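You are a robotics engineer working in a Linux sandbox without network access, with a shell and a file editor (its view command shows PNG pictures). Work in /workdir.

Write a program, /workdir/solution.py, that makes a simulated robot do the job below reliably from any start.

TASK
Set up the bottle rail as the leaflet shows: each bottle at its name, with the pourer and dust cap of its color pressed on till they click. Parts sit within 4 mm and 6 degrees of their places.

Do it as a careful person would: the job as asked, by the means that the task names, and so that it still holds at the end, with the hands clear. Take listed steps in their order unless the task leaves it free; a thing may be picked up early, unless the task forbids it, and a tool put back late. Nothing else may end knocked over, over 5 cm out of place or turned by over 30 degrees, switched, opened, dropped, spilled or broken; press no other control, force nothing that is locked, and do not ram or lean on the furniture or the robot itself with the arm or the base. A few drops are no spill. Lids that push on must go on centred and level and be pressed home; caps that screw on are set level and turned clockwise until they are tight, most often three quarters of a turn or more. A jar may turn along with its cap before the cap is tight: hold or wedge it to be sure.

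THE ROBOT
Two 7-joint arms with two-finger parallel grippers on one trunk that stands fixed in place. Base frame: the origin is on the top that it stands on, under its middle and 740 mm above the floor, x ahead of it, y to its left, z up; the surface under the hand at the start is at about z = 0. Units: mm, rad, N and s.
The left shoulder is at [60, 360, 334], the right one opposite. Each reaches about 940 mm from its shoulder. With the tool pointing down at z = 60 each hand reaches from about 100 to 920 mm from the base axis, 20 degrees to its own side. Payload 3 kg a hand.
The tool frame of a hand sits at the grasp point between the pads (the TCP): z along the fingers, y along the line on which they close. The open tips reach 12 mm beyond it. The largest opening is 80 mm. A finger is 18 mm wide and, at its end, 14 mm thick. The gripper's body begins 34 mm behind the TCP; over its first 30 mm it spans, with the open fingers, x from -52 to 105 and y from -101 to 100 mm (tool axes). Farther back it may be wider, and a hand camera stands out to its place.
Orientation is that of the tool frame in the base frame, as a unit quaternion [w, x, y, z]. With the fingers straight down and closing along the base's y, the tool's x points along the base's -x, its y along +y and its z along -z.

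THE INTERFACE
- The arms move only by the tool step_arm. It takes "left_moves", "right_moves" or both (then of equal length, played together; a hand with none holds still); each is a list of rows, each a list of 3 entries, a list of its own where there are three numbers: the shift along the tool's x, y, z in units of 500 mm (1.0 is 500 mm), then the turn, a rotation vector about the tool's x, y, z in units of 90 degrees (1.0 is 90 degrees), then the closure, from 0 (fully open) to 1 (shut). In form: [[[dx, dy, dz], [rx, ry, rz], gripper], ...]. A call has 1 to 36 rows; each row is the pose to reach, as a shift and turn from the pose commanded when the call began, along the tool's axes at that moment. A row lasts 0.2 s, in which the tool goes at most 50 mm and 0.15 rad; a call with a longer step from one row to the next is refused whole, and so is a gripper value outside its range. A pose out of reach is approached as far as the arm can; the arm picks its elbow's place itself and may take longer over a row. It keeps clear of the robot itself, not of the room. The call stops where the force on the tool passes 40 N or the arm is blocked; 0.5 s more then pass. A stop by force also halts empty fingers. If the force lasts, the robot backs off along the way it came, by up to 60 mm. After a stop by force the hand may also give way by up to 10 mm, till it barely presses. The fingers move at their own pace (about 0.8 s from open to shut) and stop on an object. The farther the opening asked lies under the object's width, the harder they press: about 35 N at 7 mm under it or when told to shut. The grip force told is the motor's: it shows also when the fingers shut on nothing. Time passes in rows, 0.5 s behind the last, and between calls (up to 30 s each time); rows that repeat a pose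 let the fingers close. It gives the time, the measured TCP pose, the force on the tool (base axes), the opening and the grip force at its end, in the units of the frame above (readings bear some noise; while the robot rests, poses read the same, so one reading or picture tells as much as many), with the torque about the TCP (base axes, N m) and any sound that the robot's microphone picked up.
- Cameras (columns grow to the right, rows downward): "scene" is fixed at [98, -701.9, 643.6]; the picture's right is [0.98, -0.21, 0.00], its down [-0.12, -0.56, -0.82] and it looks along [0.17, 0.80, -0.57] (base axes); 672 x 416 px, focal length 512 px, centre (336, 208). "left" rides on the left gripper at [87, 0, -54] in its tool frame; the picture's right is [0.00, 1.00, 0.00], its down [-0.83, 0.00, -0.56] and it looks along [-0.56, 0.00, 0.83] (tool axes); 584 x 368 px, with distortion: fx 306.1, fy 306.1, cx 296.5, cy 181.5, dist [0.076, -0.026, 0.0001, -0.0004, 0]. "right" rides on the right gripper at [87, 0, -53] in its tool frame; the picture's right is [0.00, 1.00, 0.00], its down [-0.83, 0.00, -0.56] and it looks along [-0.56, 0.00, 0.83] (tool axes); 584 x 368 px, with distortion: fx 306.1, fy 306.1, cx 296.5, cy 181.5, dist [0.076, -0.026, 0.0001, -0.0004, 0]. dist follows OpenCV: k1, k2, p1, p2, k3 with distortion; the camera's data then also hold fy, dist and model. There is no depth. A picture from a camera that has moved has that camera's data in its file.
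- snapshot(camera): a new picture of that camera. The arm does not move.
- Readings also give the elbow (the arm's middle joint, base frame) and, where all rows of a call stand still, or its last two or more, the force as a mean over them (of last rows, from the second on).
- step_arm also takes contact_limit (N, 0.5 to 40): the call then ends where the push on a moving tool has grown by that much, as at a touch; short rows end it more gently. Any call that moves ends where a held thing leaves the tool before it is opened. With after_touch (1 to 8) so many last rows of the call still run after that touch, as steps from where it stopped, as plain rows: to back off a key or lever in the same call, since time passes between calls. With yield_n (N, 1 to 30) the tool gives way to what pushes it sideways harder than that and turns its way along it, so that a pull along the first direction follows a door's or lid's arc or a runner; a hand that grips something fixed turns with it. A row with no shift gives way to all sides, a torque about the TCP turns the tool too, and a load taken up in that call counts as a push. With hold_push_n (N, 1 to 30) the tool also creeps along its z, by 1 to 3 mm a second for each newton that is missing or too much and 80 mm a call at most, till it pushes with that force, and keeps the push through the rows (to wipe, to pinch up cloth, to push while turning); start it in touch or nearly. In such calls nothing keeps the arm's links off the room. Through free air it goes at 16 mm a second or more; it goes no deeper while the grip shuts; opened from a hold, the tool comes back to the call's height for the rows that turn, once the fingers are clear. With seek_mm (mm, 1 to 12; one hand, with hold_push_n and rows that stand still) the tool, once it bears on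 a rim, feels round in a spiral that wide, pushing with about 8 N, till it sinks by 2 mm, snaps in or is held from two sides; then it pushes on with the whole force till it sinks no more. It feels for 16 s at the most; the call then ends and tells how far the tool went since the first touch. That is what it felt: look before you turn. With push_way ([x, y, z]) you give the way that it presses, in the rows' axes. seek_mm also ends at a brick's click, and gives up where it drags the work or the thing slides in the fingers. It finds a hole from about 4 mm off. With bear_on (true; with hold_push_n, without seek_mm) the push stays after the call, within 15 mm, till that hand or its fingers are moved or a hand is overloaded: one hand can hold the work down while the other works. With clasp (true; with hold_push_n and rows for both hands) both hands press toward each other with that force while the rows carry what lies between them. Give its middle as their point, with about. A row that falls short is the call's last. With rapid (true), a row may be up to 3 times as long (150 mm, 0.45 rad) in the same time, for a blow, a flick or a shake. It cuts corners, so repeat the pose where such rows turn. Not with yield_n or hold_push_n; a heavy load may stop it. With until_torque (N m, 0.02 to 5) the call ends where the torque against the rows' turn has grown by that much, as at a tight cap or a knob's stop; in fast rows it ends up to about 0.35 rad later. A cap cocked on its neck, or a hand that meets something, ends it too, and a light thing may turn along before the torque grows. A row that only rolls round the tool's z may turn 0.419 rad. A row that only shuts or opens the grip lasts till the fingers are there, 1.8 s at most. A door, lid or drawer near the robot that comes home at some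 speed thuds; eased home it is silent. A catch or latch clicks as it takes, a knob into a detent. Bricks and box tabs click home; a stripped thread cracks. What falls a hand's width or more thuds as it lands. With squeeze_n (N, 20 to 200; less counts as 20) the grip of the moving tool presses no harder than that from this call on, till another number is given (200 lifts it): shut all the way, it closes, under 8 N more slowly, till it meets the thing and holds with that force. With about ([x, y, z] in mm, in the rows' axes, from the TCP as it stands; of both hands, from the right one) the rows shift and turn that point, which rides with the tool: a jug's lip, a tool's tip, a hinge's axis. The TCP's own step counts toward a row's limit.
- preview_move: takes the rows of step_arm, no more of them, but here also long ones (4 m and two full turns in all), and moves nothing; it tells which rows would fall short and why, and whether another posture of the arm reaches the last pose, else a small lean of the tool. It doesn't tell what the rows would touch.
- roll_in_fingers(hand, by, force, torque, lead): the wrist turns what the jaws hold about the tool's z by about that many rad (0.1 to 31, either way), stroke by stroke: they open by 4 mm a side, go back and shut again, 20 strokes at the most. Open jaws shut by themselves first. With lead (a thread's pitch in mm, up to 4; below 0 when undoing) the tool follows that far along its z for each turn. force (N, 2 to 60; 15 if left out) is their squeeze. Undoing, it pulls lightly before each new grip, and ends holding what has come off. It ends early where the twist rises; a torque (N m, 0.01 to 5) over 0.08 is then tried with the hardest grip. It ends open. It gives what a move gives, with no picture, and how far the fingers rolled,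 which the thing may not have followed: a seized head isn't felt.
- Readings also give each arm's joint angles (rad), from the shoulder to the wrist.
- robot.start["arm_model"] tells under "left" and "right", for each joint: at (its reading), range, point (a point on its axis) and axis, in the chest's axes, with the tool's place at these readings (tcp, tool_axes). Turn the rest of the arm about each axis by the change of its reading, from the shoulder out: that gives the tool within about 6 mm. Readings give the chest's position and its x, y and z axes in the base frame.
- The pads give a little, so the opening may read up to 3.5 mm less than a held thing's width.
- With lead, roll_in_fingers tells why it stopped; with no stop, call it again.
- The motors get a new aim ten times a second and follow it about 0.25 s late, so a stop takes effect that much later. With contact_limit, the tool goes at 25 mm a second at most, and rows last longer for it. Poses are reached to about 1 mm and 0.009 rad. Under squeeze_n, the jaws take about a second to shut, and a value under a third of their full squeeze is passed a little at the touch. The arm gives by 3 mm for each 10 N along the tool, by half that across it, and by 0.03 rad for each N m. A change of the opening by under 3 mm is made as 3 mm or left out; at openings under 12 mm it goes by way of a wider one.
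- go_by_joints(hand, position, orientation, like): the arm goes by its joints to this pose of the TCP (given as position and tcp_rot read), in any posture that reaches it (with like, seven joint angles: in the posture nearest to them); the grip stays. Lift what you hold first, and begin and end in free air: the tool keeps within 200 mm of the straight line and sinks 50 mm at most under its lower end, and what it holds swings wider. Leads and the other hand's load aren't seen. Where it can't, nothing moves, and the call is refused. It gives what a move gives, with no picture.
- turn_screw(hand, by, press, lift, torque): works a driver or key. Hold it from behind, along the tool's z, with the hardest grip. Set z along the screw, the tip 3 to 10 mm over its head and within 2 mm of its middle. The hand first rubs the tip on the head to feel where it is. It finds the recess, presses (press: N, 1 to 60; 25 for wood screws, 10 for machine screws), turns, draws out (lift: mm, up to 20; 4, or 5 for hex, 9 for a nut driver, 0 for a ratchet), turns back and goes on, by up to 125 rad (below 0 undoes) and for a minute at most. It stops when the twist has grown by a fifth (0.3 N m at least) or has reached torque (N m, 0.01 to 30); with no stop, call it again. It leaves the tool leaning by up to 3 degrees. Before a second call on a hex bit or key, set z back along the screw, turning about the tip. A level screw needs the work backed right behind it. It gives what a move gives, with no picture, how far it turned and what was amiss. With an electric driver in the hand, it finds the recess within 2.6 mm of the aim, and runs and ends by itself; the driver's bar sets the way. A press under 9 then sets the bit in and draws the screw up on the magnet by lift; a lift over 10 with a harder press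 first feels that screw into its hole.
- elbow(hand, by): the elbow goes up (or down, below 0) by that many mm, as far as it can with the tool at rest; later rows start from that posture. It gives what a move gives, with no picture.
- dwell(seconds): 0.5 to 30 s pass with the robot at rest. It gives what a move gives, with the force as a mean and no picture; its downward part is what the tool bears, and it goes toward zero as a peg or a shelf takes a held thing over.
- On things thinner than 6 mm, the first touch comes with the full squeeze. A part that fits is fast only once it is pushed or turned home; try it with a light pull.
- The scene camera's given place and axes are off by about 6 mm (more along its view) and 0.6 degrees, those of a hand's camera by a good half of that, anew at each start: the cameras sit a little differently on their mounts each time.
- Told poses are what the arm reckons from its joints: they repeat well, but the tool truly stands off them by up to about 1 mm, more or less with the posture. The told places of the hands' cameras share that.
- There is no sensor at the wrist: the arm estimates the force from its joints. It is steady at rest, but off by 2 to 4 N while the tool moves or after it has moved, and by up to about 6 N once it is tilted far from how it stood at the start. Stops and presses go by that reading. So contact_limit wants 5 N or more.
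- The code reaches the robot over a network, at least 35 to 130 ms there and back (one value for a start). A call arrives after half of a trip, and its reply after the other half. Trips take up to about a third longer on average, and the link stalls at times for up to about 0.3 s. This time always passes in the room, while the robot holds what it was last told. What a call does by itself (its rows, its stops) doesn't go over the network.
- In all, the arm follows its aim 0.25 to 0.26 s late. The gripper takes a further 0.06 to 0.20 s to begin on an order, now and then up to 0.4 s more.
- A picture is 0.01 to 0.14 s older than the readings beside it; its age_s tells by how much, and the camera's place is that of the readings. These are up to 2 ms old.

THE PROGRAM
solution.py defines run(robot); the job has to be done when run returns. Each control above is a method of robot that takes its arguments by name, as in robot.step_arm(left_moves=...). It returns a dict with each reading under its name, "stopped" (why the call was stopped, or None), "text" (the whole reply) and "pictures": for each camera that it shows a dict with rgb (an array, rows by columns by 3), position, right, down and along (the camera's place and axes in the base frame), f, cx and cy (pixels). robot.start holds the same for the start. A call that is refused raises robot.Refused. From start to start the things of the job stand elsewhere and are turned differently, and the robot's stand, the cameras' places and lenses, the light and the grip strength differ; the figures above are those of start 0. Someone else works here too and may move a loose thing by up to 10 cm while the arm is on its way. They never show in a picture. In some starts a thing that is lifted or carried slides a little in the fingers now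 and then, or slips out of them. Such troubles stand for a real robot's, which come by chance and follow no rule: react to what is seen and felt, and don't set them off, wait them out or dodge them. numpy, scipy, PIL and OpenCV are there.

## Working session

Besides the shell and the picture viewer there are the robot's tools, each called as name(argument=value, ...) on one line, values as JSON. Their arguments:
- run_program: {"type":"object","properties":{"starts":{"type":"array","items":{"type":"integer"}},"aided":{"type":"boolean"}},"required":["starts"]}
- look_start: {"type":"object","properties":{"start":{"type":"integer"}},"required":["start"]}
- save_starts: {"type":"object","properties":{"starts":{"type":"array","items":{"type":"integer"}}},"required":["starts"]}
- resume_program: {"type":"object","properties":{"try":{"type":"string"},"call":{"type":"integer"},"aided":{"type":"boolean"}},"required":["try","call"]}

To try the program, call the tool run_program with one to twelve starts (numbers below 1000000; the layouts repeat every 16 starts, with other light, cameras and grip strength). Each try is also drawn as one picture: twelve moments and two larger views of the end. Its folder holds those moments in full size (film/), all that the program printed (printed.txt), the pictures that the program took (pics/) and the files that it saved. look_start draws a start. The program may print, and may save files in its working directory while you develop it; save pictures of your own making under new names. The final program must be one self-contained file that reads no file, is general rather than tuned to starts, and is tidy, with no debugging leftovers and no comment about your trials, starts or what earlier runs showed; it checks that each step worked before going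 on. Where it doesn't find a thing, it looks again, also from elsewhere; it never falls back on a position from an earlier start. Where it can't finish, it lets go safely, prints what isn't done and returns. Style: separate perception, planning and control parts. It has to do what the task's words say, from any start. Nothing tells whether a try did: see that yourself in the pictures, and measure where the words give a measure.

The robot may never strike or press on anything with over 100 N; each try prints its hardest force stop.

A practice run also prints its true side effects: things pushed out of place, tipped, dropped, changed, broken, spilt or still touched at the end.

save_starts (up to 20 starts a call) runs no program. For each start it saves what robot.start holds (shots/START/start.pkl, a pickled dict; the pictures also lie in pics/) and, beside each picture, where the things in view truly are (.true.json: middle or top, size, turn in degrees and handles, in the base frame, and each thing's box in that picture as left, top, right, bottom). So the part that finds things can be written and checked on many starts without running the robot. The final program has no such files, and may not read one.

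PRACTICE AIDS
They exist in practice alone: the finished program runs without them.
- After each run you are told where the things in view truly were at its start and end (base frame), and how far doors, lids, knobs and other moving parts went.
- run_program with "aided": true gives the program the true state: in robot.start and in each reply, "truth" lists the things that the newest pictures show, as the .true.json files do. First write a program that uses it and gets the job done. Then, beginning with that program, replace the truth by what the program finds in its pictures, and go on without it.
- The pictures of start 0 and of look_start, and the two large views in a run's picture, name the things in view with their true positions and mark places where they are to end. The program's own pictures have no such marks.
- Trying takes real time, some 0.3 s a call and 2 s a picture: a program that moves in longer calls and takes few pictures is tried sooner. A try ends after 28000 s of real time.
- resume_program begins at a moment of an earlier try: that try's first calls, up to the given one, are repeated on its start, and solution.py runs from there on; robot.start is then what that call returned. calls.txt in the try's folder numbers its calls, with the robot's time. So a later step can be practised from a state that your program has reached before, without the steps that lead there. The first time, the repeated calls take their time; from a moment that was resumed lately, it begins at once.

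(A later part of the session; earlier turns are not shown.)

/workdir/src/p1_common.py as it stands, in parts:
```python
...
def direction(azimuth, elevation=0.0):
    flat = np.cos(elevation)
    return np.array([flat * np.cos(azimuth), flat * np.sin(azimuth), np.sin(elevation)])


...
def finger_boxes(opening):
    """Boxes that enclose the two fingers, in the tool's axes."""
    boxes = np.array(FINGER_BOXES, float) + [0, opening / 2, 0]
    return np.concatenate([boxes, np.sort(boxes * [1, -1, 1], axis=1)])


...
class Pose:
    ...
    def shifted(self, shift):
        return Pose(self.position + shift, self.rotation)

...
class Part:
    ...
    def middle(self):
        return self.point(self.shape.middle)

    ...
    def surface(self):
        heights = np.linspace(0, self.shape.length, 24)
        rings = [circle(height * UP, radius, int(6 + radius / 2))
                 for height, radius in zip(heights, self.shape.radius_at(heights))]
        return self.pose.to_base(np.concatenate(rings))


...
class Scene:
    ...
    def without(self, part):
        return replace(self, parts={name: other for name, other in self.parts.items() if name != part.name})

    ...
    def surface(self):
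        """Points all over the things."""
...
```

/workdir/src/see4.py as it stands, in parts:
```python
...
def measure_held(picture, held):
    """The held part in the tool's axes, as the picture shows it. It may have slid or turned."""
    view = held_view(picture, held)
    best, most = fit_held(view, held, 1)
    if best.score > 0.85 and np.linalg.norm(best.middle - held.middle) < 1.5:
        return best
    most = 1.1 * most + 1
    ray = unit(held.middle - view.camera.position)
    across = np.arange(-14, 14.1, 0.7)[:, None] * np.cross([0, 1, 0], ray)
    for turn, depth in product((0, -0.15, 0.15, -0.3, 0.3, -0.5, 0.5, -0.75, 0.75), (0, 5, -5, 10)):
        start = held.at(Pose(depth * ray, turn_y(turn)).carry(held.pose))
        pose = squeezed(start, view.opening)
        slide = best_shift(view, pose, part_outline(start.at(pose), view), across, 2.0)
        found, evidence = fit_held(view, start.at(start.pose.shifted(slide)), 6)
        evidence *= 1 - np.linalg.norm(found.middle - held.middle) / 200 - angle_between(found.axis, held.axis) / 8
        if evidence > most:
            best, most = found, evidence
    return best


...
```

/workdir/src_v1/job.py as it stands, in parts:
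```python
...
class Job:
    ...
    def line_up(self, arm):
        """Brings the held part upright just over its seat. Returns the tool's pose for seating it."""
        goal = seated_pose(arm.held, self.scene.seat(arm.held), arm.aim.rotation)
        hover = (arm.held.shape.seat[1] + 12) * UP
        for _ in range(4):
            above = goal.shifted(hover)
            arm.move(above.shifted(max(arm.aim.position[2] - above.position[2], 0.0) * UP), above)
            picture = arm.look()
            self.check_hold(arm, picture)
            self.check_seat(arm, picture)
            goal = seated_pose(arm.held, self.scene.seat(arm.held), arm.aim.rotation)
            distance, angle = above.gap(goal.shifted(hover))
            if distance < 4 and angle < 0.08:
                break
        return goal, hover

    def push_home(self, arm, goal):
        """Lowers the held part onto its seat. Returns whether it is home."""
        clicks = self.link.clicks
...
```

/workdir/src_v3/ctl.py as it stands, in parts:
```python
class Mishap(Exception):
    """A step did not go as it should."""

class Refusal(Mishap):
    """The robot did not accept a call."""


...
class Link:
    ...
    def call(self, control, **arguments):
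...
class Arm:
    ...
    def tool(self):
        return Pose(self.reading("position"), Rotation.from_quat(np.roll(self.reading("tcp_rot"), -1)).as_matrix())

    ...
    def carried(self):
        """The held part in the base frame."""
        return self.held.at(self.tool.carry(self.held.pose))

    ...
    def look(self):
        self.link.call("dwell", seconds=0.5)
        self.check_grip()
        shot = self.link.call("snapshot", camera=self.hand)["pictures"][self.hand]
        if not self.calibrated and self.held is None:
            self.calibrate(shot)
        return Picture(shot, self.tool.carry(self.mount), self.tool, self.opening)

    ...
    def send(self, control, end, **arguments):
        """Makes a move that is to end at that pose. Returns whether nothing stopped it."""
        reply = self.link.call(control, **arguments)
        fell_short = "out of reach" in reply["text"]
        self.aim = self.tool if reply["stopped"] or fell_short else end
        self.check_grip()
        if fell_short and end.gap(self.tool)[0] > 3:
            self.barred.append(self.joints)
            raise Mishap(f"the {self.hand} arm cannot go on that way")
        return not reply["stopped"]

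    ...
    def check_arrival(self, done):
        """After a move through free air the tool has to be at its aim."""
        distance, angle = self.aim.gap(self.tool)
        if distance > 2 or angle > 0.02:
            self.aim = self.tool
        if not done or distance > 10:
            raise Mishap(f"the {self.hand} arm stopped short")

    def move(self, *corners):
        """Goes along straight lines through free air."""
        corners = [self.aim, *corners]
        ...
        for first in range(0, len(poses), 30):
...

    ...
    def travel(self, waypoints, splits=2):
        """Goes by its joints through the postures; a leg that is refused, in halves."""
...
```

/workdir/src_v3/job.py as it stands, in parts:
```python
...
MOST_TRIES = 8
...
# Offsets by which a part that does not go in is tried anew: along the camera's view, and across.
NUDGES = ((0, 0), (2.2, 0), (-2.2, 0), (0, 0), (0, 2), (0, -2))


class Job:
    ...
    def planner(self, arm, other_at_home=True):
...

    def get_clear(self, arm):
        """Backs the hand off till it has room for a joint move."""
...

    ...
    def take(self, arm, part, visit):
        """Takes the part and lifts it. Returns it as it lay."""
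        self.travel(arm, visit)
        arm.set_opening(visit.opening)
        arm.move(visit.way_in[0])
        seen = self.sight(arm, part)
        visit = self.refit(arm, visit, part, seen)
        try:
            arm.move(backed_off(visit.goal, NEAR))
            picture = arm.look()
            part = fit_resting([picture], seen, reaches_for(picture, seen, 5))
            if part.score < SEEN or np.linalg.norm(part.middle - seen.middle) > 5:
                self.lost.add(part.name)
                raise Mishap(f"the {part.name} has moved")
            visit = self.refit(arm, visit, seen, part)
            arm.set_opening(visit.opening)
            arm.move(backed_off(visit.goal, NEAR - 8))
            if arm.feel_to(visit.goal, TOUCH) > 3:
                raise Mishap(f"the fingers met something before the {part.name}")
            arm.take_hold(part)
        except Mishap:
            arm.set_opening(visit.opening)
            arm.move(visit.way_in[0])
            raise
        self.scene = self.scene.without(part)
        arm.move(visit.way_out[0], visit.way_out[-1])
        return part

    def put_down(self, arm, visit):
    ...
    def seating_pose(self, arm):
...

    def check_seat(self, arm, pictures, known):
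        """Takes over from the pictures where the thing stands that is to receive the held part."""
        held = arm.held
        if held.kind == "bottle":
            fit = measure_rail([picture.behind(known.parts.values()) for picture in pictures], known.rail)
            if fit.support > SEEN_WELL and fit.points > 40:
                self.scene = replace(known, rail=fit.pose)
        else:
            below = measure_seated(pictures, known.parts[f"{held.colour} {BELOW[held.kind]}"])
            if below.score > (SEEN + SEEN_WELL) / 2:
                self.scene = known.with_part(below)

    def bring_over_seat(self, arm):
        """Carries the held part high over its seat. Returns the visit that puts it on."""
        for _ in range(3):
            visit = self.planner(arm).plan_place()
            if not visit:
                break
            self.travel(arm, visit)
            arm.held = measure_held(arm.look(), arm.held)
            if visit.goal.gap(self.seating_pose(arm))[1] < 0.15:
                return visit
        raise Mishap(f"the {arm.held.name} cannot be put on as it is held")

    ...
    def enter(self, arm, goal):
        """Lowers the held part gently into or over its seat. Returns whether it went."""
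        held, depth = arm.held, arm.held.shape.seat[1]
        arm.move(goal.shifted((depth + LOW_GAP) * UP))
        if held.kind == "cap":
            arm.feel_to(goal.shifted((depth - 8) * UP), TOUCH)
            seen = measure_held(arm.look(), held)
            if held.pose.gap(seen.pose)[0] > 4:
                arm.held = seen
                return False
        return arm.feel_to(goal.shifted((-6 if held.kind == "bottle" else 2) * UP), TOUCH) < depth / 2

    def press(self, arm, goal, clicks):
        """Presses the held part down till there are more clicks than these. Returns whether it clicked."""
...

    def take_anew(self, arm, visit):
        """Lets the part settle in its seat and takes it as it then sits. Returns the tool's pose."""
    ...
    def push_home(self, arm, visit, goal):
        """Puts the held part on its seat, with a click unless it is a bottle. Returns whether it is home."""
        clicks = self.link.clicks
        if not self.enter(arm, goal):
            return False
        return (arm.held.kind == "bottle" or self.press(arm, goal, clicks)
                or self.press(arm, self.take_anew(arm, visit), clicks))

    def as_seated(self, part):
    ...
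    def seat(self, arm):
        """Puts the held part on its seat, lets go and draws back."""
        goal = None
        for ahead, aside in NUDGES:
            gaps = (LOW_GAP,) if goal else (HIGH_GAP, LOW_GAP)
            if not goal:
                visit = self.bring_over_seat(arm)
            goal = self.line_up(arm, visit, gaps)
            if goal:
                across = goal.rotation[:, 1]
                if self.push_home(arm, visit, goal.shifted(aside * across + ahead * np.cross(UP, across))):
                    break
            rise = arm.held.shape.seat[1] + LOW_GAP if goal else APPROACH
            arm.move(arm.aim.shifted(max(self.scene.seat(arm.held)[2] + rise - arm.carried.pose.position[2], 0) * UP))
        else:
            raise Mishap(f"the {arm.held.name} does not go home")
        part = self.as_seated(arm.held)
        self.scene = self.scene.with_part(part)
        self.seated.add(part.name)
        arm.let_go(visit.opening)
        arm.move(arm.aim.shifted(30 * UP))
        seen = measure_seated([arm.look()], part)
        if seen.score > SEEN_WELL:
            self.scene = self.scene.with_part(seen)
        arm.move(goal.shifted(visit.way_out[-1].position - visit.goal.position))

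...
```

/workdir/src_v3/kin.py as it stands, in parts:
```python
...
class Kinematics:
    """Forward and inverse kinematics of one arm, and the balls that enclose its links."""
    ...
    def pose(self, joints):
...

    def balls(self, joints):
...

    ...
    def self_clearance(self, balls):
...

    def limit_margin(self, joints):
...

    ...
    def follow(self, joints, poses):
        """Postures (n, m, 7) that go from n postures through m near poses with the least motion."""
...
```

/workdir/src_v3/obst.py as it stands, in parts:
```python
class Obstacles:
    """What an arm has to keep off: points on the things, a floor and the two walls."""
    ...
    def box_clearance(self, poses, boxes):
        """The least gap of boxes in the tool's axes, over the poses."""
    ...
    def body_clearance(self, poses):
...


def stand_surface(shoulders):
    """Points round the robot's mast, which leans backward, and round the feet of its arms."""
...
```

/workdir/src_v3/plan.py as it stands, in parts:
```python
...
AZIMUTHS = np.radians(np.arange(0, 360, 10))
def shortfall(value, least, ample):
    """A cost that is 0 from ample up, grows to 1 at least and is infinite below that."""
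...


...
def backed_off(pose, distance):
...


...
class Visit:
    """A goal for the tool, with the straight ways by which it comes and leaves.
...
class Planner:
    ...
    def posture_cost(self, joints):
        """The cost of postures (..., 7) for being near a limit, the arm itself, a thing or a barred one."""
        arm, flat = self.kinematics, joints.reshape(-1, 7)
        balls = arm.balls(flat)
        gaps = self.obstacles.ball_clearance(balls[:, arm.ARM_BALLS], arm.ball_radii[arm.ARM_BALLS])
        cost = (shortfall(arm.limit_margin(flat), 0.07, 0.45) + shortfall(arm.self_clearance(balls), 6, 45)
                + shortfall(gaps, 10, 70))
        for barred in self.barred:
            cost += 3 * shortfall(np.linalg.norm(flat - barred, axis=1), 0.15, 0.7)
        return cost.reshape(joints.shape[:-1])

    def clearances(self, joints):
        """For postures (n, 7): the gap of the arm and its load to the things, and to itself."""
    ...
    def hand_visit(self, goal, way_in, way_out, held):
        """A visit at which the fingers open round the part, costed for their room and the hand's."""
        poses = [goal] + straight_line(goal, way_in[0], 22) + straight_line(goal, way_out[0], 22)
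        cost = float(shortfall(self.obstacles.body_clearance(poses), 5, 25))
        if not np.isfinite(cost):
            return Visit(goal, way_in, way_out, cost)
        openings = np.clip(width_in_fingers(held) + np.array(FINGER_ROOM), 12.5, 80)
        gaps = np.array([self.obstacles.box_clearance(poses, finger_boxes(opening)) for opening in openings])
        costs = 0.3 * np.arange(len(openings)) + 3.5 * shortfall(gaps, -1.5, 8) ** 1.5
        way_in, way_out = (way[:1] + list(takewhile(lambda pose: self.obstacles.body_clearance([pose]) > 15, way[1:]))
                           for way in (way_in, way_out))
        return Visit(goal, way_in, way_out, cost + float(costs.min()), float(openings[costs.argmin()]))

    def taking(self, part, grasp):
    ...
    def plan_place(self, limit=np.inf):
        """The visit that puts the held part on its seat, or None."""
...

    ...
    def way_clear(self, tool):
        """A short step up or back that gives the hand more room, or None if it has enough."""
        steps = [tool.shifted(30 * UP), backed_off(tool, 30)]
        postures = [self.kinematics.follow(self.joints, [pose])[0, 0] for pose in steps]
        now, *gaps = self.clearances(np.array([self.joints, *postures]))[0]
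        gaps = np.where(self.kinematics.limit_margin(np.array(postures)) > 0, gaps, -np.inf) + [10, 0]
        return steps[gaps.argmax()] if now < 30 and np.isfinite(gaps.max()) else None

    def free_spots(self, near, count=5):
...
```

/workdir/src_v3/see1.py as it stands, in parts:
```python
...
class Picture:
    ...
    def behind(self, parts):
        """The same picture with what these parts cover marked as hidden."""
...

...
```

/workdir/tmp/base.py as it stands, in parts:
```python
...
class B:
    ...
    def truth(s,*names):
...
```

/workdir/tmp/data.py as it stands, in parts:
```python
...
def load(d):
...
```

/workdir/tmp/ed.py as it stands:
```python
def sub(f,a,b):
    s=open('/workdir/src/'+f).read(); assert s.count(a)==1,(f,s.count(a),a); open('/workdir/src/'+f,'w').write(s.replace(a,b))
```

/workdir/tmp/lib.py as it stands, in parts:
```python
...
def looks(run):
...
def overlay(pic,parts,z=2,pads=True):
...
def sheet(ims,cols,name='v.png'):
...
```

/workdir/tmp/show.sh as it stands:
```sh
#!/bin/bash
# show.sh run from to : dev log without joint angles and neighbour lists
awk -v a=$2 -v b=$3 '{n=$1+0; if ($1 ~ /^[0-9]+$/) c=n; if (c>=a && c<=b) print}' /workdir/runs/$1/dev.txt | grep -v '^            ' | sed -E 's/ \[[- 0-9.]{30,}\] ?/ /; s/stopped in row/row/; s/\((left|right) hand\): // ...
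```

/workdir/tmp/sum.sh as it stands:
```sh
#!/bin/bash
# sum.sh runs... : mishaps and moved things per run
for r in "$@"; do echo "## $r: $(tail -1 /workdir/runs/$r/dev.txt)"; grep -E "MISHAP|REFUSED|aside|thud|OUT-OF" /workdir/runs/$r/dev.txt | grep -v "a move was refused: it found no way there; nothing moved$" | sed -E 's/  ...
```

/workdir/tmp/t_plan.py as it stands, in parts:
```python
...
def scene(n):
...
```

```bash
cd /workdir/tmp && python3 - <<'E'
from ed import sub
sub('see4.py','''    if best.score > 0.85 and np.linalg.norm(best.middle - held.middle) < 1.5:
        return best
''','')
E
export OMP_NUM_THREADS=1 OPENBLAS_NUM_THREADS=1; time python3 t_held.py cap mask; time python3 t_held.py pourer
```

```text
mode 0 lat pct [0.6 2.4 7.6] axial [0.5 1.7 3.5] tilt [0.5 1.7 7.9] score [0.35 0.6  0.89] t 0.41
mode 1 lat pct [1.  3.9 8.4] axial [0.7 2.4 3.7] tilt [0.8 3.3 8. ] score [0.41 0.66 0.91] t 0.41
mode 2 lat pct [0.9 3.7 6.7] axial [0.6 2.1 3.5] tilt [0.9 3.5 9.2] score [0.4  0.64 0.91] t 0.40
mode 3 lat pct [0.9 3.4 7. ] axial [0.7 2.1 3.5] tilt [0.8 2.7 6.8] score [0.43 0.64 0.91] t 0.40
015_start0 349 enter green [2.   3.65 0.82 2.29 0.91]
015_start3 365 enter green [1.   3.9  1.96 2.97 0.75]
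015_start5 304 enter green [1.   3.71 0.37 1.51 0.84]
015_start5 343 enter red [2.   1.61 0.1  3.64 0.53]
015_start5 376 enter blue [0.   4.47 3.37 2.57 0.64]
015_start5 376 enter blue [1.   4.74 3.65 2.62 0.64]
015_start5 376 enter blue [2.   4.55 3.48 2.53 0.64]
015_start5 376 enter blue [3.   4.12 3.4  1.75 0.64]
019_start53 345 enter green [1.   3.82 0.07 3.57 0.89]
019_start53 345 enter green [2.   4.12 0.15 3.74 0.89]
019_start53 375 enter green [0.   0.45 0.26 0.69 0.41]
019_start53 375 enter green [1.   3.46 0.35 4.35 0.51]
019_start53 375 enter green [2.   0.89 0.39 5.27 0.48]
019_start53 375 enter green [3.   2.28 0.27 4.09 0.51]
019_start53 411 enter blue [2.   4.56 1.62 2.33 0.81]
019_start53 411 enter blue [3.   3.73 1.41 1.01 0.79]
019_start53 511 enter yellow [0.   4.92 2.73 5.44 0.67]
019_start53 511 enter yellow [1.   6.56 3.2  7.81 0.69]
019_start53 511 enter yellow [2.   4.23 2.54 4.41 0.69]
019_start56 328 enter blue [0.   0.34 0.09 0.04 0.35]
019_start56 328 enter blue [1.   1.67 1.68 5.17 0.41]
019_start56 328 enter blue [2.   2.53 0.15 5.44 0.41]
019_start56 328 enter blue [3.   3.46 1.11 5.94 0.43]
019_start56 377 enter red [0.   4.89 3.22 5.77 0.84]
019_start56 377 enter red [3.   3.77 2.31 5.42 0.81]
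019_start56 430 enter green [1.   6.21 1.34 4.76 0.71]
019_start56 430 enter green [2.   6.72 1.45 5.32 0.75]
019_start56 430 enter green [3.   5.62 1.06 4.51 0.75]
019_start56 510 enter yellow [0.   0.53 0.23 0.13 0.47]
019_start56 510 enter yellow [1.   2.25 0.94 1.09 0.46]
019_start56 510 enter yellow [2.   3.73 0.01 9.21 0.4 ]
019_start56 510 enter yellow [3.   0.44 0.09 0.57 0.48]
019_start57 296 enter yellow [3.   3.67 1.05 1.62 0.9 ]
019_start57 412 bring_over_seat blue [1.   5.97 0.76 1.31 0.9 ]
019_start57 418 line_up blue [1.   5.11 0.93 0.99 0.85]
019_start61 316 enter green [0.   4.   0.07 7.93 0.5 ]
019_start61 316 enter green [1.   6.04 2.8  3.43 0.6 ]
019_start61 316 enter green [2.   4.39 2.11 2.03 0.59]
019_start61 316 enter green [3.   6.52 3.16 3.29 0.64]
019_start61 366 line_up yellow [1.   4.24 0.69 0.41 0.84]
71 of 588
mode 0 lat pct [0.9 1.8 3.5] axial [0.5 1.1 1.5] tilt [1.3 2.6 7.5] score [0.63 0.68 0.82] t 0.57
mode 1 lat pct [1.  2.5 3.5] axial [0.6 1.1 1.8] tilt [1.7 2.8 7.9] score [0.67 0.69 0.83] t 0.57
mode 2 lat pct [1.1 2.4 3.6] axial [0.6 1.1 1.7] tilt [1.8 2.8 7.6] score [0.67 0.69 0.83] t 0.57
mode 3 lat pct [1.1 2.4 3.5] axial [0.7 1.2 1.7] tilt [1.8 2.8 7.7] score [0.67 0.7  0.83] t 0.56
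019_start53 277 bring_over_seat blue [0.   1.01 0.77 7.55 0.84]
019_start53 277 bring_over_seat blue [1.   1.25 0.74 7.87 0.84]
019_start53 277 bring_over_seat blue [2.   1.03 0.77 7.65 0.84]
019_start53 277 bring_over_seat blue [3.   1.22 0.74 7.73 0.84]
019_start61 222 line_up blue [0.   3.53 0.93 2.94 0.81]
019_start61 222 line_up blue [1.   3.54 0.94 2.86 0.81]
019_start61 222 line_up blue [2.   3.57 0.97 2.75 0.81]
019_start61 222 line_up blue [3.   3.51 0.93 2.82 0.81]
8 of 384
real	2m5.088s
user	4m3.940s
sys	0m1.000s

real	1m51.731s
user	3m40.065s
sys	0m0.541s
```

```bash
cd /workdir/tmp && export OMP_NUM_THREADS=1 OPENBLAS_NUM_THREADS=1; python3 t_held.py cap; python3 t_held.py bottle
```

```text
mode 0 lat pct [0.6 1.2 2.5] axial [0.5 1.1 2.5] tilt [0.5 1.  2.7] score [0.57 0.63 0.89] t 0.47
mode 1 lat pct [0.8 1.8 6. ] axial [0.5 1.3 2.7] tilt [0.6 1.7 2.6] score [0.58 0.65 0.91] t 0.47
mode 2 lat pct [0.7 1.5 2.4] axial [0.6 1.3 2.8] tilt [0.7 1.7 2.7] score [0.56 0.64 0.91] t 0.46
mode 3 lat pct [0.7 1.6 2.5] axial [0.5 1.3 2.8] tilt [0.6 1.7 7.8] score [0.57 0.64 0.91] t 0.46
019_start56 510 enter yellow [3.   2.39 0.23 7.78 0.64]
019_start57 412 bring_over_seat blue [1.   5.97 0.76 1.31 0.9 ]
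019_start57 418 line_up blue [1.   5.11 0.93 0.99 0.85]
019_start61 366 line_up yellow [1.   4.24 0.69 0.41 0.84]
019_start61 388 enter yellow [1.   5.43 0.86 0.9  0.9 ]
019_start66 418 line_up red [1.   4.17 2.67 1.89 0.89]
6 of 588
mode 0 lat pct [1.1 2.1 2.9] axial [1.1 2.7 6.4] tilt [0.5 1.6 2.5] score [0.63 0.65 0.83] t 0.48
mode 1 lat pct [1.2 2.2 3. ] axial [1.7 3.2 6.3] tilt [0.7 1.6 2.3] score [0.59 0.67 0.83] t 0.47
mode 2 lat pct [ 1.3  2.6 18.8] axial [1.6 2.8 6.5] tilt [0.8 1.8 6.3] score [0.49 0.65 0.83] t 0.47
mode 3 lat pct [ 1.2  2.2 27.9] axial [1.5 2.9 6.6] tilt [0.8 1.7 9.4] score [0.5  0.67 0.83] t 0.46
015_start0 42 bring_over_seat blue [ 2.   12.81  2.74  3.8   0.53]
015_start0 42 bring_over_seat blue [ 3.   27.92  0.46  9.39  0.5 ]
015_start0 45 line_up blue [ 2.   18.78  1.89  6.32  0.49]
015_start0 69 bring_over_seat yellow [0.   1.49 4.58 0.34 0.73]
015_start0 69 bring_over_seat yellow [2.   1.62 4.96 0.15 0.75]
015_start0 69 bring_over_seat yellow [3.   1.66 5.07 0.16 0.74]
015_start0 72 line_up yellow [0.   1.51 4.75 0.19 0.74]
015_start0 72 line_up yellow [1.   2.45 5.86 0.28 0.76]
015_start0 72 line_up yellow [2.   1.7  5.05 0.36 0.74]
015_start0 72 line_up yellow [3.   1.77 5.87 0.45 0.76]
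015_start0 75 line_up yellow [0.   2.22 6.43 0.1  0.8 ]
015_start0 75 line_up yellow [1.   2.01 6.31 0.28 0.83]
015_start0 75 line_up yellow [2.   2.17 6.5  0.15 0.83]
015_start0 75 line_up yellow [3.   2.15 6.58 0.17 0.82]
019_start53 108 line_up green [2.   1.17 4.09 1.74 0.86]
019_start53 108 line_up green [3.   1.14 4.4  1.82 0.85]
019_start61 40 bring_over_seat yellow [1.   0.91 5.62 0.31 0.7 ]
17 of 460
```

```bash
cd /workdir && tmp/sum.sh 019_start61 019_start53 019_start56 019_start57 019_start66; tmp/show.sh 019_start61 384 436 170 | grep -v "gj\|measure_seated"; grep -h "STOP" runs/019*/dev.txt | grep -v "changed by as much" | sed -E 's/ \[[- 0-9.]{30,}\] ?/ /' | cut -c1-200
```

```text
## 019_start61: 574  962 real 1791 cpu 246
285  493 MISHAP the green cap slipped out of the fingers
==== choose left yellow cap [ 200. -163.    8.] aside az 180 lean 0 h 16 open 36 cost 0.8 cpu 14
339  584 plan_move_aside [453. 365.   9.]
393  662   st l 1  [316.9, 143.3, 197.7] F [-1.0, -0.8, -1.8] w 33.8 0.0  HEARD thud, thud
395  663 MISHAP the yellow cap has not stayed in its seat
==== choose right red cap [316. -94.   8.] aside az 345 lean 12 h 16 open 44 cost 2.9 cpu 15
416  708 plan_move_aside [ 324. -436.    8.]
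==== choose left blue cap [ 186. -305.    8.] aside az 195 lean 20 h 16 open 40 cost 3.8 cpu 11
472  808 plan_move_aside [ 316. -416.    8.]
==== choose left yellow cap [447. 197.   8.] aside az 15 lean 0 h 16 open 44 cost 2.8 cpu 5
528  889 plan_move_aside [454. 335.   8.]
## 019_start53: 568  960 real 1713 cpu 232
254  453   gj l [ 264. -106.  158.] dq 0.34 dt 2.4 off 1.33  STOP stopped (left hand): the held thing left the tool; the commanded
254  453 MISHAP the blue pourer slipped out of the fingers
273  489   REFUSED go_by_joints right  [213.88673576433246, 20.209134979652518, 316.9528044668064] [0.2013200056538507, -0.7746277
313  550 MISHAP the right arm stopped short
==== choose left yellow cap [ 164. -109.    8.] aside az 210 lean 0 h 16 open 51 cost 2.3 cpu 17
472  782 plan_move_aside [323. 278.   8.]
485  831 MISHAP the yellow cap lies otherwise than planned
512  865   st l 4 8.0 [285.4, 43.4, 212.4] F [-0.6, 4.3, 1.2] w 11.1 0.2  STOP stopped in row 3 (left hand): the held thing left t
512  865 MISHAP the yellow cap slipped out of the fingers
563  949 MISHAP the yellow cap is nowhere to be seen
## 019_start56: 525  870 real 1639 cpu 214
226  388   REFUSED go_by_joints left  [277.33546058423553, -18.512986986098582, 325.35046504258025] [0.8203073435269637, 0.2906154
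==== choose right blue pourer [ 476. -234.   15.] aside az 180 lean -20 h 51 open 17 cost 5.0 cpu 5
258  440 plan_move_aside [ 576. -365.   15.]
==== choose left red cap [396. -83.   8.] aside az 180 lean -35 h 16 open 35 cost 1.1 cpu 12
347  584 plan_move_aside [407. 275.   8.]
==== choose left green cap [ 210. -313.    8.] aside az 0 lean 20 h 16 open 36 cost 1.5 cpu 12
397  670 plan_move_aside [ 294. -345.    8.]
==== choose left yellow cap [  91. -216.    8.] aside az 270 lean 20 h 16 open 53 cost 3.1 cpu 8
453  764 plan_move_aside [323. 318.   8.]
## 019_start57: 435  697 real 1348 cpu 172
124  243   REFUSED go_by_joints left  [267.8028747325761, 72.13814571576117, 439.66432492763846] [-0.3538723163947474, 0.432482796
==== choose left blue cap [  89. -224.    8.] aside az 0 lean 20 h 16 open 38 cost 2.1 cpu 7
388  621 plan_move_aside [ 311. -405.    8.]
## 019_start66: 498  777 real 1484 cpu 164
108  160 MISHAP the yellow bottle does not go home
==== choose left blue cap [ 104. -225.    8.] aside az 345 lean 20 h 16 open 44 cost 2.7 cpu 6
436  663 MISHAP the blue cap lies otherwise than planned
==== choose left blue cap [ 104. -228.    8.] aside az 345 lean 20 h 16 open 45 cost 3.2 cpu 6
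451  689 plan_move_aside [ 322. -240.    8.]
384  651 measure_held yellow cap 0.66 shift [-0.4 -0.   0.2] turn 0.6 err(depth,lat,z) [11.7 -0.2  3.3] tilt 0/14
384  651 push_home goal [314.9 143.1 203.5] slant 41
385  652   st l 1  [314.6, 143.2, 240.7] F [0.0, 1.6, -1.7] w 13.8 9.5 
386  653   st l 4 8.0 [315.1, 143.1, 222.9] F [-1.2, 0.3, 0.8] w 13.8 9.0 
388  654 measure_held yellow cap 0.65 shift [ 0. -0. -0.] turn 0.3 err(depth,lat,z) [11.7 -0.   3.2] tilt 0/15
389  656   st l 4 8.0 [314.6, 143.8, 205.5] F [0.7, 0.7, -1.4] w 13.8 8.7 
390  659   st l 9 18.0 [317.0, 143.5, 197.4] F [-0.2, -0.2, 11.2] w 13.8 10.8 
391  660   st l 1 28.0 [316.9, 143.4, 197.4] F [-0.4, -0.5, 11.3] w 13.8 11.1 
392  661   st l 1  [316.9, 143.3, 197.8] F [-1.2, -0.7, 0.4] w 13.8 11.4 
393  662   st l 1  [316.9, 143.3, 197.7] F [-1.0, -0.8, -1.8] w 33.8 0.0  HEARD thud, thud
395  663   (truth moved) yellow dust cap [308.0, 142.0, 217.0] -> [449.0, 197.0, 8.0] 93
395  663 MISHAP the yellow cap has not stayed in its seat
396  664   st l 1  [316.4, 143.3, 227.5] F [-0.5, -0.7, -1.6] w 33.8 0.0 
397  665   st l 1  [316.8, 143.5, 257.6] F [-1.1, -0.8, -2.2] w 33.8 0.0 
399  669   st l 1  [309.2, 101.1, 349.4] F [-0.3, -0.5, 1.2] w 79.8 0.0 
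401  670 find_parts 
401  670 
==== choose right red cap [316. -94.   8.] aside az 345 lean 12 h 16 open 44 cost 2.9 cpu 15
404  694   st r 1  [318.6, -113.1, 258.4] F [1.7, 0.6, 0.5] w 43.7 0.2 
405  695   st r 5  [318.6, -113.4, 108.5] F [0.6, 1.1, 0.4] w 43.7 0.0 
407  696 find_parts 
408  698   st r 2  [317.6, -101.4, 52.7] F [0.6, -0.3, 1.2] w 43.7 0.1 
411  700   st r 1  [316.8, -99.8, 45.0] F [0.8, -0.3, 0.8] w 43.7 0.1 
412  702   st r 7 8.0 [315.3, -93.1, 15.0] F [1.2, 0.6, 0.3] w 43.7 0.1 
412  702 take_hold 0.84 err(depth,lat,z) [0.6 0.3 0.2] tilt 94/94 yaw 114/114
413  703   st r 1  [315.3, -93.2, 15.0] F [1.2, 0.7, 0.3] w 19.8 0.0 
414  704   st r 1  [315.3, -93.2, 15.0] F [1.2, 0.7, 0.2] w 15.9 0.0 
415  705   st r 1  [315.3, -93.2, 15.1] F [1.1, 0.5, 0.8] w 10.9 3.8 
416  708   st r 10  [318.8, -113.0, 258.5] F [1.1, 1.3, 0.2] w 10.9 3.3 
416  708 plan_move_aside [ 324. -436.    8.]
419  724   st r 5  [325.3, -436.0, 44.8] F [0.8, 1.1, 0.1] w 10.9 3.2 
420  726   st r 7 8.0 [325.1, -436.0, 15.1] F [0.4, 1.2, 1.2] w 10.9 3.7 
421  728   st r 1  [325.1, -436.0, 15.1] F [0.4, 1.2, 1.2] w 43.7 0.1 
422  729   st r 5  [324.4, -436.2, 160.1] F [0.2, 1.4, -0.4] w 43.7 0.0 
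422  729 
==== choose right red cap [ 325. -436.    8.]  az 0 lean -38 h 19 open 38 cost 1.9 cpu 2
425  738   st r 1  [382.0, -457.7, 240.1] F [1.5, 0.4, 0.3] w 37.7 0.0 
426  739   st r 5  [382.4, -457.5, 90.4] F [1.4, 0.8, 2.3] w 37.7 0.0 
428  740   (truth moved) red dust cap [316.0, -94.0, 8.0] -> [323.0, -435.0, 8.0] 93
428  740 find_parts 
429  742   st r 3  [344.4, -450.7, 46.0] F [2.2, 0.4, 1.0] w 37.7 0.1 
432  744   st r 1  [340.8, -447.7, 38.9] F [1.7, -0.3, 0.9] w 37.7 0.1 
433  746   st r 7 8.0 [326.2, -436.9, 15.4] F [1.6, 0.6, 1.0] w 37.7 0.1 
433  746 take_hold 0.93 err(depth,lat,z) [ 0.2  0.3 -0.1] tilt 94/93 yaw -36/46
434  747   st r 1  [326.2, -436.9, 15.4] F [1.7, 0.5, 1.1] w 10.9 3.1 
435  750   st r 10  [373.0, -471.0, 240.8] F [1.0, 1.1, 0.4] w 10.9 3.0 
254  453   gj l [ 264. -106.  158.] dq 0.34 dt 2.4 off 1.33  STOP stopped (left hand): the held thing left the tool; the commanded pose is now the measured one HEARD thud
313  550   gj r [216.  13. 298.] dq 0.85 dt 2.4 off 0.53  STOP stopped (right hand): the held thing left the tool; the commanded pose is now the measured one
512  865   st l 4 8.0 [285.4, 43.4, 212.4] F [-0.6, 4.3, 1.2] w 11.1 0.2  STOP stopped in row 3 (left hand): the held thing left the tool; the commanded pose is now the measured one HEARD thud
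301  520   st r 6 8.0 [249.2, -270.7, 15.5] F [0.8, 0.9, 0.4] w 37.4 0.0  STOP stopped in row 6 (right hand): the force on the tool passed its limit at 40 N (the readings are from after the stop); the
```

```bash
cd /workdir && grep -n "" runs/019_start61/dev.txt | awk -F: '{ $1=""; print }' | awk '($1>=270 && $1<=304) || /====/' | sed -n '/^ *270/,/^ *304/p' | cut -c1-250; cat runs/019_start61/printed.txt | head -30; sed -n 300,302p runs/019_start61/calls.txt | cut -c1-400
```

```text
 270  470   st l 1  [187.8, 79.8, 291.1] F [0.5, -0.1, 0.8] w 79.8 0.1 [ 1.83 -0.5  -0.34  2.66 -0.65  1.49  0.96] 
 272  471 measure_seated green pourer 0.81 shift [-0.9 -0.  -0.2] err(depth,lat,z) [-0.2 -1.6 -0.8] tilt 0/0
 272  471 measure_seated yellow pourer 0.88 shift [-1.  -0.4 -0.2] err(depth,lat,z) [-1.5 -0.2 -0.4] tilt 0/0
 272  471 measure_seated blue pourer 0.88 shift [-0.4 -0.4 -0.1] err(depth,lat,z) [-1.2 -0.3 -0.2] tilt 0/0
 272  471 measure_seated red pourer 0.82 shift [-1.1 -0.4 -0.3] err(depth,lat,z) [-0.7 -0.7 -0.5] tilt 0/0
 272  471 
 ==== choose left green cap [ 247. -273.    8.]  az 0 lean -30 h 19 open 37 cost 1.7 cpu 5
 273  478   gj l [ 285. -147.  309.] dq 0.95 dt 7.6 off 0.16 [ 1.1   0.06 -0.02  2.06  0.29  1.07  1.43] 
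 274  480   gj l [ 285. -239.  248.] dq 0.48 dt 1.5 off 0.01 [0.68 0.35 0.47 1.94 0.5  0.8  1.51] 
 275  481   st l 1  [285.6, -238.9, 247.7] F [0.5, 0.7, -0.7] w 38.0 0.1 [0.68 0.35 0.47 1.94 0.5  0.8  1.51] 
 276  483   st l 5  [284.8, -239.5, 97.8] F [-0.3, 2.2, -0.5] w 38.0 0.1 [0.72 0.63 0.45 1.95 0.51 0.54 1.37] 
 278  484 find_parts 
 279  485   st l 2  [263.9, -258.1, 48.7] F [1.1, 0.3, -0.6] w 38.0 0.0 [0.78 0.76 0.44 1.89 0.5  0.46 1.38] 
 282  487   st l 1  [260.9, -260.1, 40.9] F [-0.6, -0.2, -1.3] w 38.0 0.1 [0.79 0.78 0.44 1.88 0.5  0.43 1.38] 
 283  489   st l 6 8.0 [250.1, -270.1, 15.2] F [0.0, -0.6, -2.3] w 38.0 0.1 [0.82 0.86 0.43 1.84 0.5  0.4  1.38] 
 283  489 take_hold 0.94 err(depth,lat,z) [ 0.  -0.4 -0.1] tilt 94/94 yaw 42/42
 284  491   st l 1  [249.9, -270.0, 15.2] F [0.5, -0.8, -1.3] w 12.5 1.2 [0.82 0.85 0.43 1.84 0.5  0.4  1.38] 
 285  493   st l 10  [284.8, -237.7, 248.0] F [0.0, 0.2, -2.4] w 11.2 0.1 [0.69 0.34 0.46 1.95 0.51 0.8  1.51] 
 285  493 MISHAP the green cap slipped out of the fingers
 286  496   gj l [618. 161. 381.] dq 1.15 dt 2.8 off 0.06 [-0.46  0.09  0.72  1.9   0.35  1.13  0.57] 
 287  499   gj l [522. 610. 389.] dq 0.97 dt 3.1 off 0.07 [-1.43 -0.18  0.88  2.05  0.13  1.19  0.02] 
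 288  502   gj r [ 348. -262.  337.] dq 1.36 dt 2.9 off 0.01 [-0.06 -0.4   0.14  2.46  0.37  1.68  0.52] 
 289  503   st r 1  [347.5, -261.3, 336.7] F [2.2, 1.0, 0.5] w 80.1 0.0 [-0.06 -0.4   0.14  2.46  0.37  1.68  0.52] 
 291  504 find_parts 
 291  504 
 ==== choose right green cap [ 244. -273.    8.]  az 0 lean -30 h 19 open 37 cost 2.2 cpu 4
 292  511   gj r [ 282. -238.  248.] dq 1.07 dt 6.4 off 0.01 [-0.29 -0.69  0.86  2.72  0.29  1.45 -0.55] 
 293  512   st r 1  [281.5, -238.6, 247.3] F [0.4, 2.3, 0.4] w 37.4 0.2 [-0.29 -0.69  0.85  2.72  0.29  1.45 -0.55] 
 294  514   st r 6  [281.5, -237.5, 97.4] F [0.9, 0.0, 1.5] w 37.4 0.0 [-0.71 -0.14  1.32  2.83  0.07  0.87 -0.23] 
 296  515 find_parts 
 297  516   st r 2  [262.6, -257.9, 49.1] F [1.3, 0.7, 1.2] w 37.4 0.0 [-0.69  0.26  1.07  2.86 -0.57  0.76  0.23] 
 300  518   st r 1  [260.6, -260.6, 42.2] F [1.3, 0.6, 1.0] w 37.4 0.0 [-0.65  0.29  1.01  2.86 -0.63  0.75  0.26] 
 301  520   st r 6 8.0 [249.2, -270.7, 15.5] F [0.8, 0.9, 0.4] w 37.4 0.0 [-0.54  0.4   0.82  2.86 -0.82  0.71  0.39]  STOP stopped in row 6 (right hand)  the force on the tool passed its limit at 40 N (the readings are from after the stop); the comm
 301  520 take_hold 0.92 err(depth,lat,z) [ 0.1  0.3 -0.1] tilt 94/93 yaw 43/124
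 302  521   st r 1  [249.3, -270.7, 15.6] F [0.8, 1.0, 0.6] w 11.2 3.3 [-0.54  0.4   0.82  2.86 -0.82  0.71  0.39] 
 303  524   st r 10  [284.4, -238.6, 247.7] F [0.9, 1.3, -1.8] w 11.2 3.5 [-0.31 -0.7   0.87  2.72  0.3   1.44 -0.56] 
 304  528   gj r [286. -12. 297.] dq 1.86 dt 4.0 off 0.03 [ 0.64 -0.06 -0.06  2.39  0.93  1.55 -2.43] 
The yellow bottle is in place.
The green bottle is in place.
The blue bottle is in place.
The red bottle is in place.
The green pourer is in place.
The yellow pourer is in place.
The blue pourer is in place.
The red pourer is in place.
Trying again: the green cap slipped out of the fingers.
The green cap is in place.
Trying again: the yellow cap has not stayed in its seat.
The red cap is in place.
The blue cap is in place.
The yellow cap is in place.
The bottle rail is set up.
300 518.0 s step_arm
301 520.1 s step_arm
302 521.3 s step_arm
```

```bash
cd /workdir/tmp && cat > q1.py <<'E'
from lib import *
S=pickle.load(open('/workdir/shots/0/start.pkl','rb'))
K={h:Kinematics(S['arm_model'][h],np.array(S['chest position'])) for h in ('left','right')}
print(K['right'].limits.T)
L=looks('019_start61'); p=L[299]
q=np.array([-0.54,0.4,0.82,2.86,-0.82,0.71,0.39]); k=K['right']; P=k.pose(q); print(P.position)
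B=k.balls(q)[0]; st=stand_surface([a.shoulder for a in K.values()])
d=cKDTree(st).query(B)[0]-k.ball_radii
print('stand',d.round(0)); print('self',k.self_clearance(B[None]))
first,second=k.ball_pairs; g=np.linalg.norm(B[first]-B[second],axis=-1)-k.pair_spans; i=g.argsort()[:5]; print(first[i],second[i],g[i].round())
print(Obstacles(p.scene.without(p.scene.parts['green cap']).surface()).body_clearance([P]),Obstacles([st]).body_clearance([P]))
print({n:(t['centre']) for n,t in p.truth.items()}); print({n:a.middle.round() for n,a in p.scene.parts.items()})
sheet([overlay(p,[],1,False),overlay(L[296],[],1,False)],2)
E
python3 q1.py; ls ../runs/019_start61
```

```text
[[-2.86234 -1.72788 -2.86234  0.10472 -2.86234 -0.57596 -3.64774]
 [ 2.86234  1.72788  2.86234  3.03687  2.86234  3.12414  2.07694]]
[ 247.2889241  -270.63147488   15.50173428]
stand [ 26.  26.   2.  88. 157. 215. 257. 323. 307. 273. 246. 209. 163. 122.  90.  76. 117. 147. 199. 174. 133. 136. 159. 100.  98. 119.  98. 135.  90.  51. 142.  80. 103.  91.]
self [30.97295373]
[0 0 2 2 3] [14 15 15 14 14] [31. 46. 62. 67. 83.]
17.529268694766795 19.762223794371046
{'bottle rail': [293.0, 103.0, 25.0], 'small gold rum bottle': [298.0, 140.0, 86.0], 'small dark rum bottle': [288.0, 65.0, 86.0], 'small lime juice bottle': [280.0, -7.0, 86.0], 'blue pourer': [307.0, 214.0, 177.0], 'blue dust cap': [187.0, -304.0, 8.0], 'yellow pourer': [298.0, 140.0, 177.0], 'yellow dust cap': [200.0, -162.0, 8.0], 'red pourer': [288.0, 65.0, 177.0], 'red dust cap': [316.0, -94.0, 8.0], 'green pourer': [280.0, -7.0, 177.0], 'green dust cap': [247.0, -273.0, 8.0], 'drying block': [390.0, -188.0, 14.0], 'leaflet': [581.0, -17.0, 133.0]}
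{'blue cap': array([ 186., -304.,    8.]), 'red cap': array([316., -94.,   8.]), 'yellow cap': array([ 200., -163.,    8.]), 'yellow bottle': array([297., 140.,  80.]), 'green bottle': array([279.,  -8.,  80.]), 'blue bottle': array([306., 214.,  80.]), 'red bottle': array([288.,  65.,  80.]), 'green pourer': array([280.,  -8., 170.]), 'yellow pourer': array([297., 140., 170.]), 'blue pourer': array([306., 214., 170.]), 'red pourer': array([288.,  65., 170.]), 'green cap': array([ 246., -273.,    8.])}
calls.txt
dev.txt
film
film.png
looks.pkl
pics
printed.txt
solution.py
```

View /workdir/tmp/v.png

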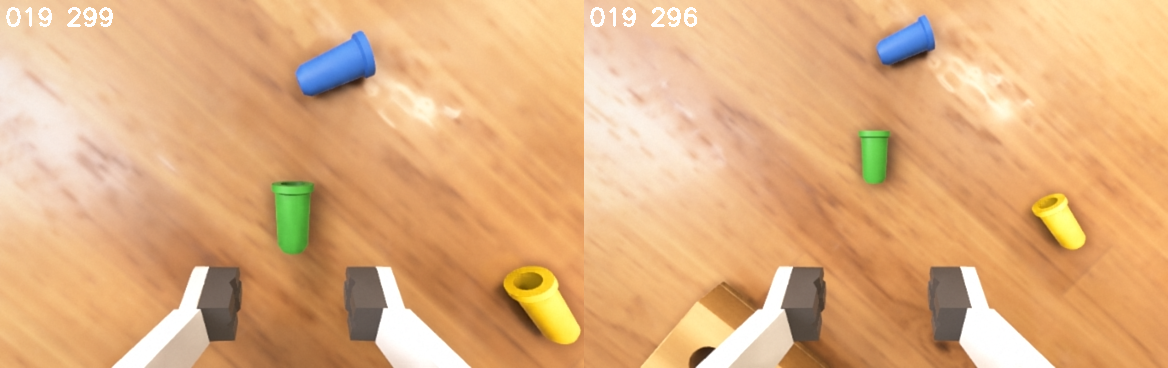

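```bash
cd /workdir/tmp && python3 - <<'E'
from ed import sub
# ---- control
sub('ctl.py','''class Refusal(Mishap):
    """The robot did not accept a call."""
''','''class Halt(Mishap):
    """An arm did not get to the end of a move."""


class Refusal(Halt):
    """The robot did not accept a call."""
''')
sub('ctl.py','raise Mishap(f"the {self.hand} arm cannot go on that way")','raise Halt(f"the {self.hand} arm cannot go on that way")')
sub('ctl.py','raise Mishap(f"the {self.hand} arm stopped short")','raise Halt(f"the {self.hand} arm stopped short")')
# ---- planning
sub('plan.py','''        for barred in self.barred:
            cost += 3 * shortfall(np.linalg.norm(flat - barred, axis=1), 0.15, 0.7)
''','''        for barred in self.barred:
            hand_away = np.linalg.norm(balls - arm.balls(barred), axis=-1)[:, arm.HAND_BALLS].max(axis=1)
            cost += 3 * (shortfall(np.linalg.norm(flat - barred, axis=1), 0.15, 0.7)
                         + shortfall(np.maximum(hand_away, 25), 25, 70))
''')
sub('plan.py','''        way_in, way_out = (way[:1] + list(takewhile(lambda pose: self.obstacles.body_clearance([pose]) > 15, way[1:]))
                           for way in (way_in, way_out))
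        return Visit(goal, way_in, way_out, cost + float(costs.min()), float(openings[costs.argmin()]))
''','''        opening = float(openings[costs.argmin()])

        def free(pose):
            return min(self.obstacles.body_clearance([pose]),
                       self.obstacles.box_clearance([pose], finger_boxes(opening))) > 15

        way_in, way_out = (way[:1] + list(takewhile(free, way[1:])) for way in (way_in, way_out))
        return Visit(goal, way_in, way_out, cost + float(costs.min()), opening)
''')
# ---- job
sub('job.py','''NUDGES = ((0, 0), (2.2, 0), (-2.2, 0), (0, 0), (0, 2), (0, -2))
''','''NUDGES = {
    "bottle": ((0, 0), (0, 3), (0, -3), (3, 1.5), (-3, -1.5), (3, -1.5), (-3, 1.5)),
    "pourer": ((0, 0), (2.2, 0), (-2.2, 0), (0, 0), (0, 2), (0, -2)),
    "cap": ((0, 0), (0, 0), (2.2, 0), (-2.2, 0), (0, 2), (0, -2)),
}
''')
sub('job.py','for ahead, aside in NUDGES:','for ahead, aside in NUDGES[arm.held.kind]:')
sub('job.py','fit.points > 40','fit.points > 15')
sub('job.py','''        arm.move(visit.way_out[0], visit.way_out[-1])
        return part
''','''        with suppress(Halt):
            arm.move(visit.way_out[0], visit.way_out[-1])
        return part
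''')
sub('job.py','''    def check_seat(self''','''    def check_held(self, arm):
        """Takes over from a new picture how the held part lies in the fingers. Returns the picture."""
        picture = arm.look()
        seen = measure_held(picture, arm.held)
        if seen.score > SEEN:
            arm.held = seen
        elif self.tries[seen.name] < MOST_TRIES / 2:
            raise Mishap(f"the {seen.name} is not seen well in the fingers")
        return picture

    def check_seat(self''')
sub('job.py','''        for _ in range(3):
            visit = self.planner(arm).plan_place()
            if not visit:
                break
            self.travel(arm, visit)
            arm.held = measure_held(arm.look(), arm.held)
            if visit.goal.gap(self.seating_pose(arm))[1] < 0.15:
                return visit
''','''        for _ in range(4):
            visit = self.planner(arm).plan_place()
            if not visit:
                break
            try:
                self.travel(arm, visit)
            except Halt:
                self.check_held(arm)
                self.get_clear(arm)
                continue
            self.check_held(arm)
            if visit.goal.gap(self.seating_pose(arm))[1] < 0.15:
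                return visit
''')
sub('job.py','''            picture = arm.look()
            arm.held = measure_held(picture, arm.held)
            pictures.append(picture.behind([arm.carried]))
''','''            pictures.append(self.check_held(arm).behind([arm.carried]))
''')
sub('job.py','''            if held.pose.gap(seen.pose)[0] > 4:
''','''            if seen.score > SEEN and held.pose.gap(seen.pose)[0] > 4:
''')
sub('job.py','''        return (arm.held.kind == "bottle" or self.press(arm, goal, clicks)
                or self.press(arm, self.take_anew(arm, visit), clicks))
''','''        if arm.held.kind == "bottle" or self.press(arm, goal, clicks):
            return True
        self.check_held(arm)
        astray = arm.carried.pose.position - self.scene.seat(arm.held)
        return np.linalg.norm(astray[:2]) < 7 and self.press(arm, self.take_anew(arm, visit), clicks)
''')
E
cd .. && ./build.sh dev && grep -n "Halt" solution.py | head -20
```

```text
1442:class Halt(Mishap):
1446:class Refusal(Halt):
1544:            raise Halt(f"the {self.hand} arm cannot go on that way")
1559:            raise Halt(f"the {self.hand} arm stopped short")
1854:        with suppress(Halt):
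1910:            except Halt:
```

```bash
cd /workdir/tmp && python3 - <<'E'
from ed import sub
sub('job.py','''        with suppress(Halt):
            arm.move(visit.way_out[0], visit.way_out[-1])
        return part
''','''        try:
            arm.move(visit.way_out[0], visit.way_out[-1])
        except Halt:
            if arm.tool.position[2] < visit.way_out[0].position[2] - 5:
                raise
        return part
''')
sub('job.py','''            visit = self.planner(arm).plan_place()
            if not visit:
                break
            try:
                self.travel(arm, visit)
            except Halt:
                self.check_held(arm)
                self.get_clear(arm)
                continue
''','''            visit = self.planner(arm).plan_place()
            if not visit:
                self.get_clear(arm)
                continue
            try:
                self.travel(arm, visit)
            except Halt:
                self.check_held(arm)
                continue
''')
sub('plan.py','''        """A short step up or back that gives the hand more room, or None if it has enough."""
        steps = [tool.shifted(30 * UP), backed_off(tool, 30)]
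        postures = [self.kinematics.follow(self.joints, [pose])[0, 0] for pose in steps]
        now, *gaps = self.clearances(np.array([self.joints, *postures]))[0]
        gaps = np.where(self.kinematics.limit_margin(np.array(postures)) > 0, gaps, -np.inf) + [10, 0]
        return steps[gaps.argmax()] if now < 30 and np.isfinite(gaps.max()) else None
''','''        """A short step that gives the hand more room, or None. From among things, only up or back."""
        now = self.clearances(self.joints)[0][0]
        steps = [tool.shifted(30 * UP), backed_off(tool, 30)]
        if now > -8:
            steps += [tool.shifted(30 * direction(azimuth)) for azimuth in AZIMUTHS[::6]]
        postures = np.array([self.kinematics.follow(self.joints, [pose])[0, 0] for pose in steps])
        gaps = np.where(self.kinematics.limit_margin(postures) > 0, self.clearances(postures)[0], -np.inf)
        gaps[0] += 10
        return steps[gaps.argmax()] if now < 30 and np.isfinite(gaps.max()) else None
''')
E
cd .. && ./build.sh dev
```

```text
(no output)
```

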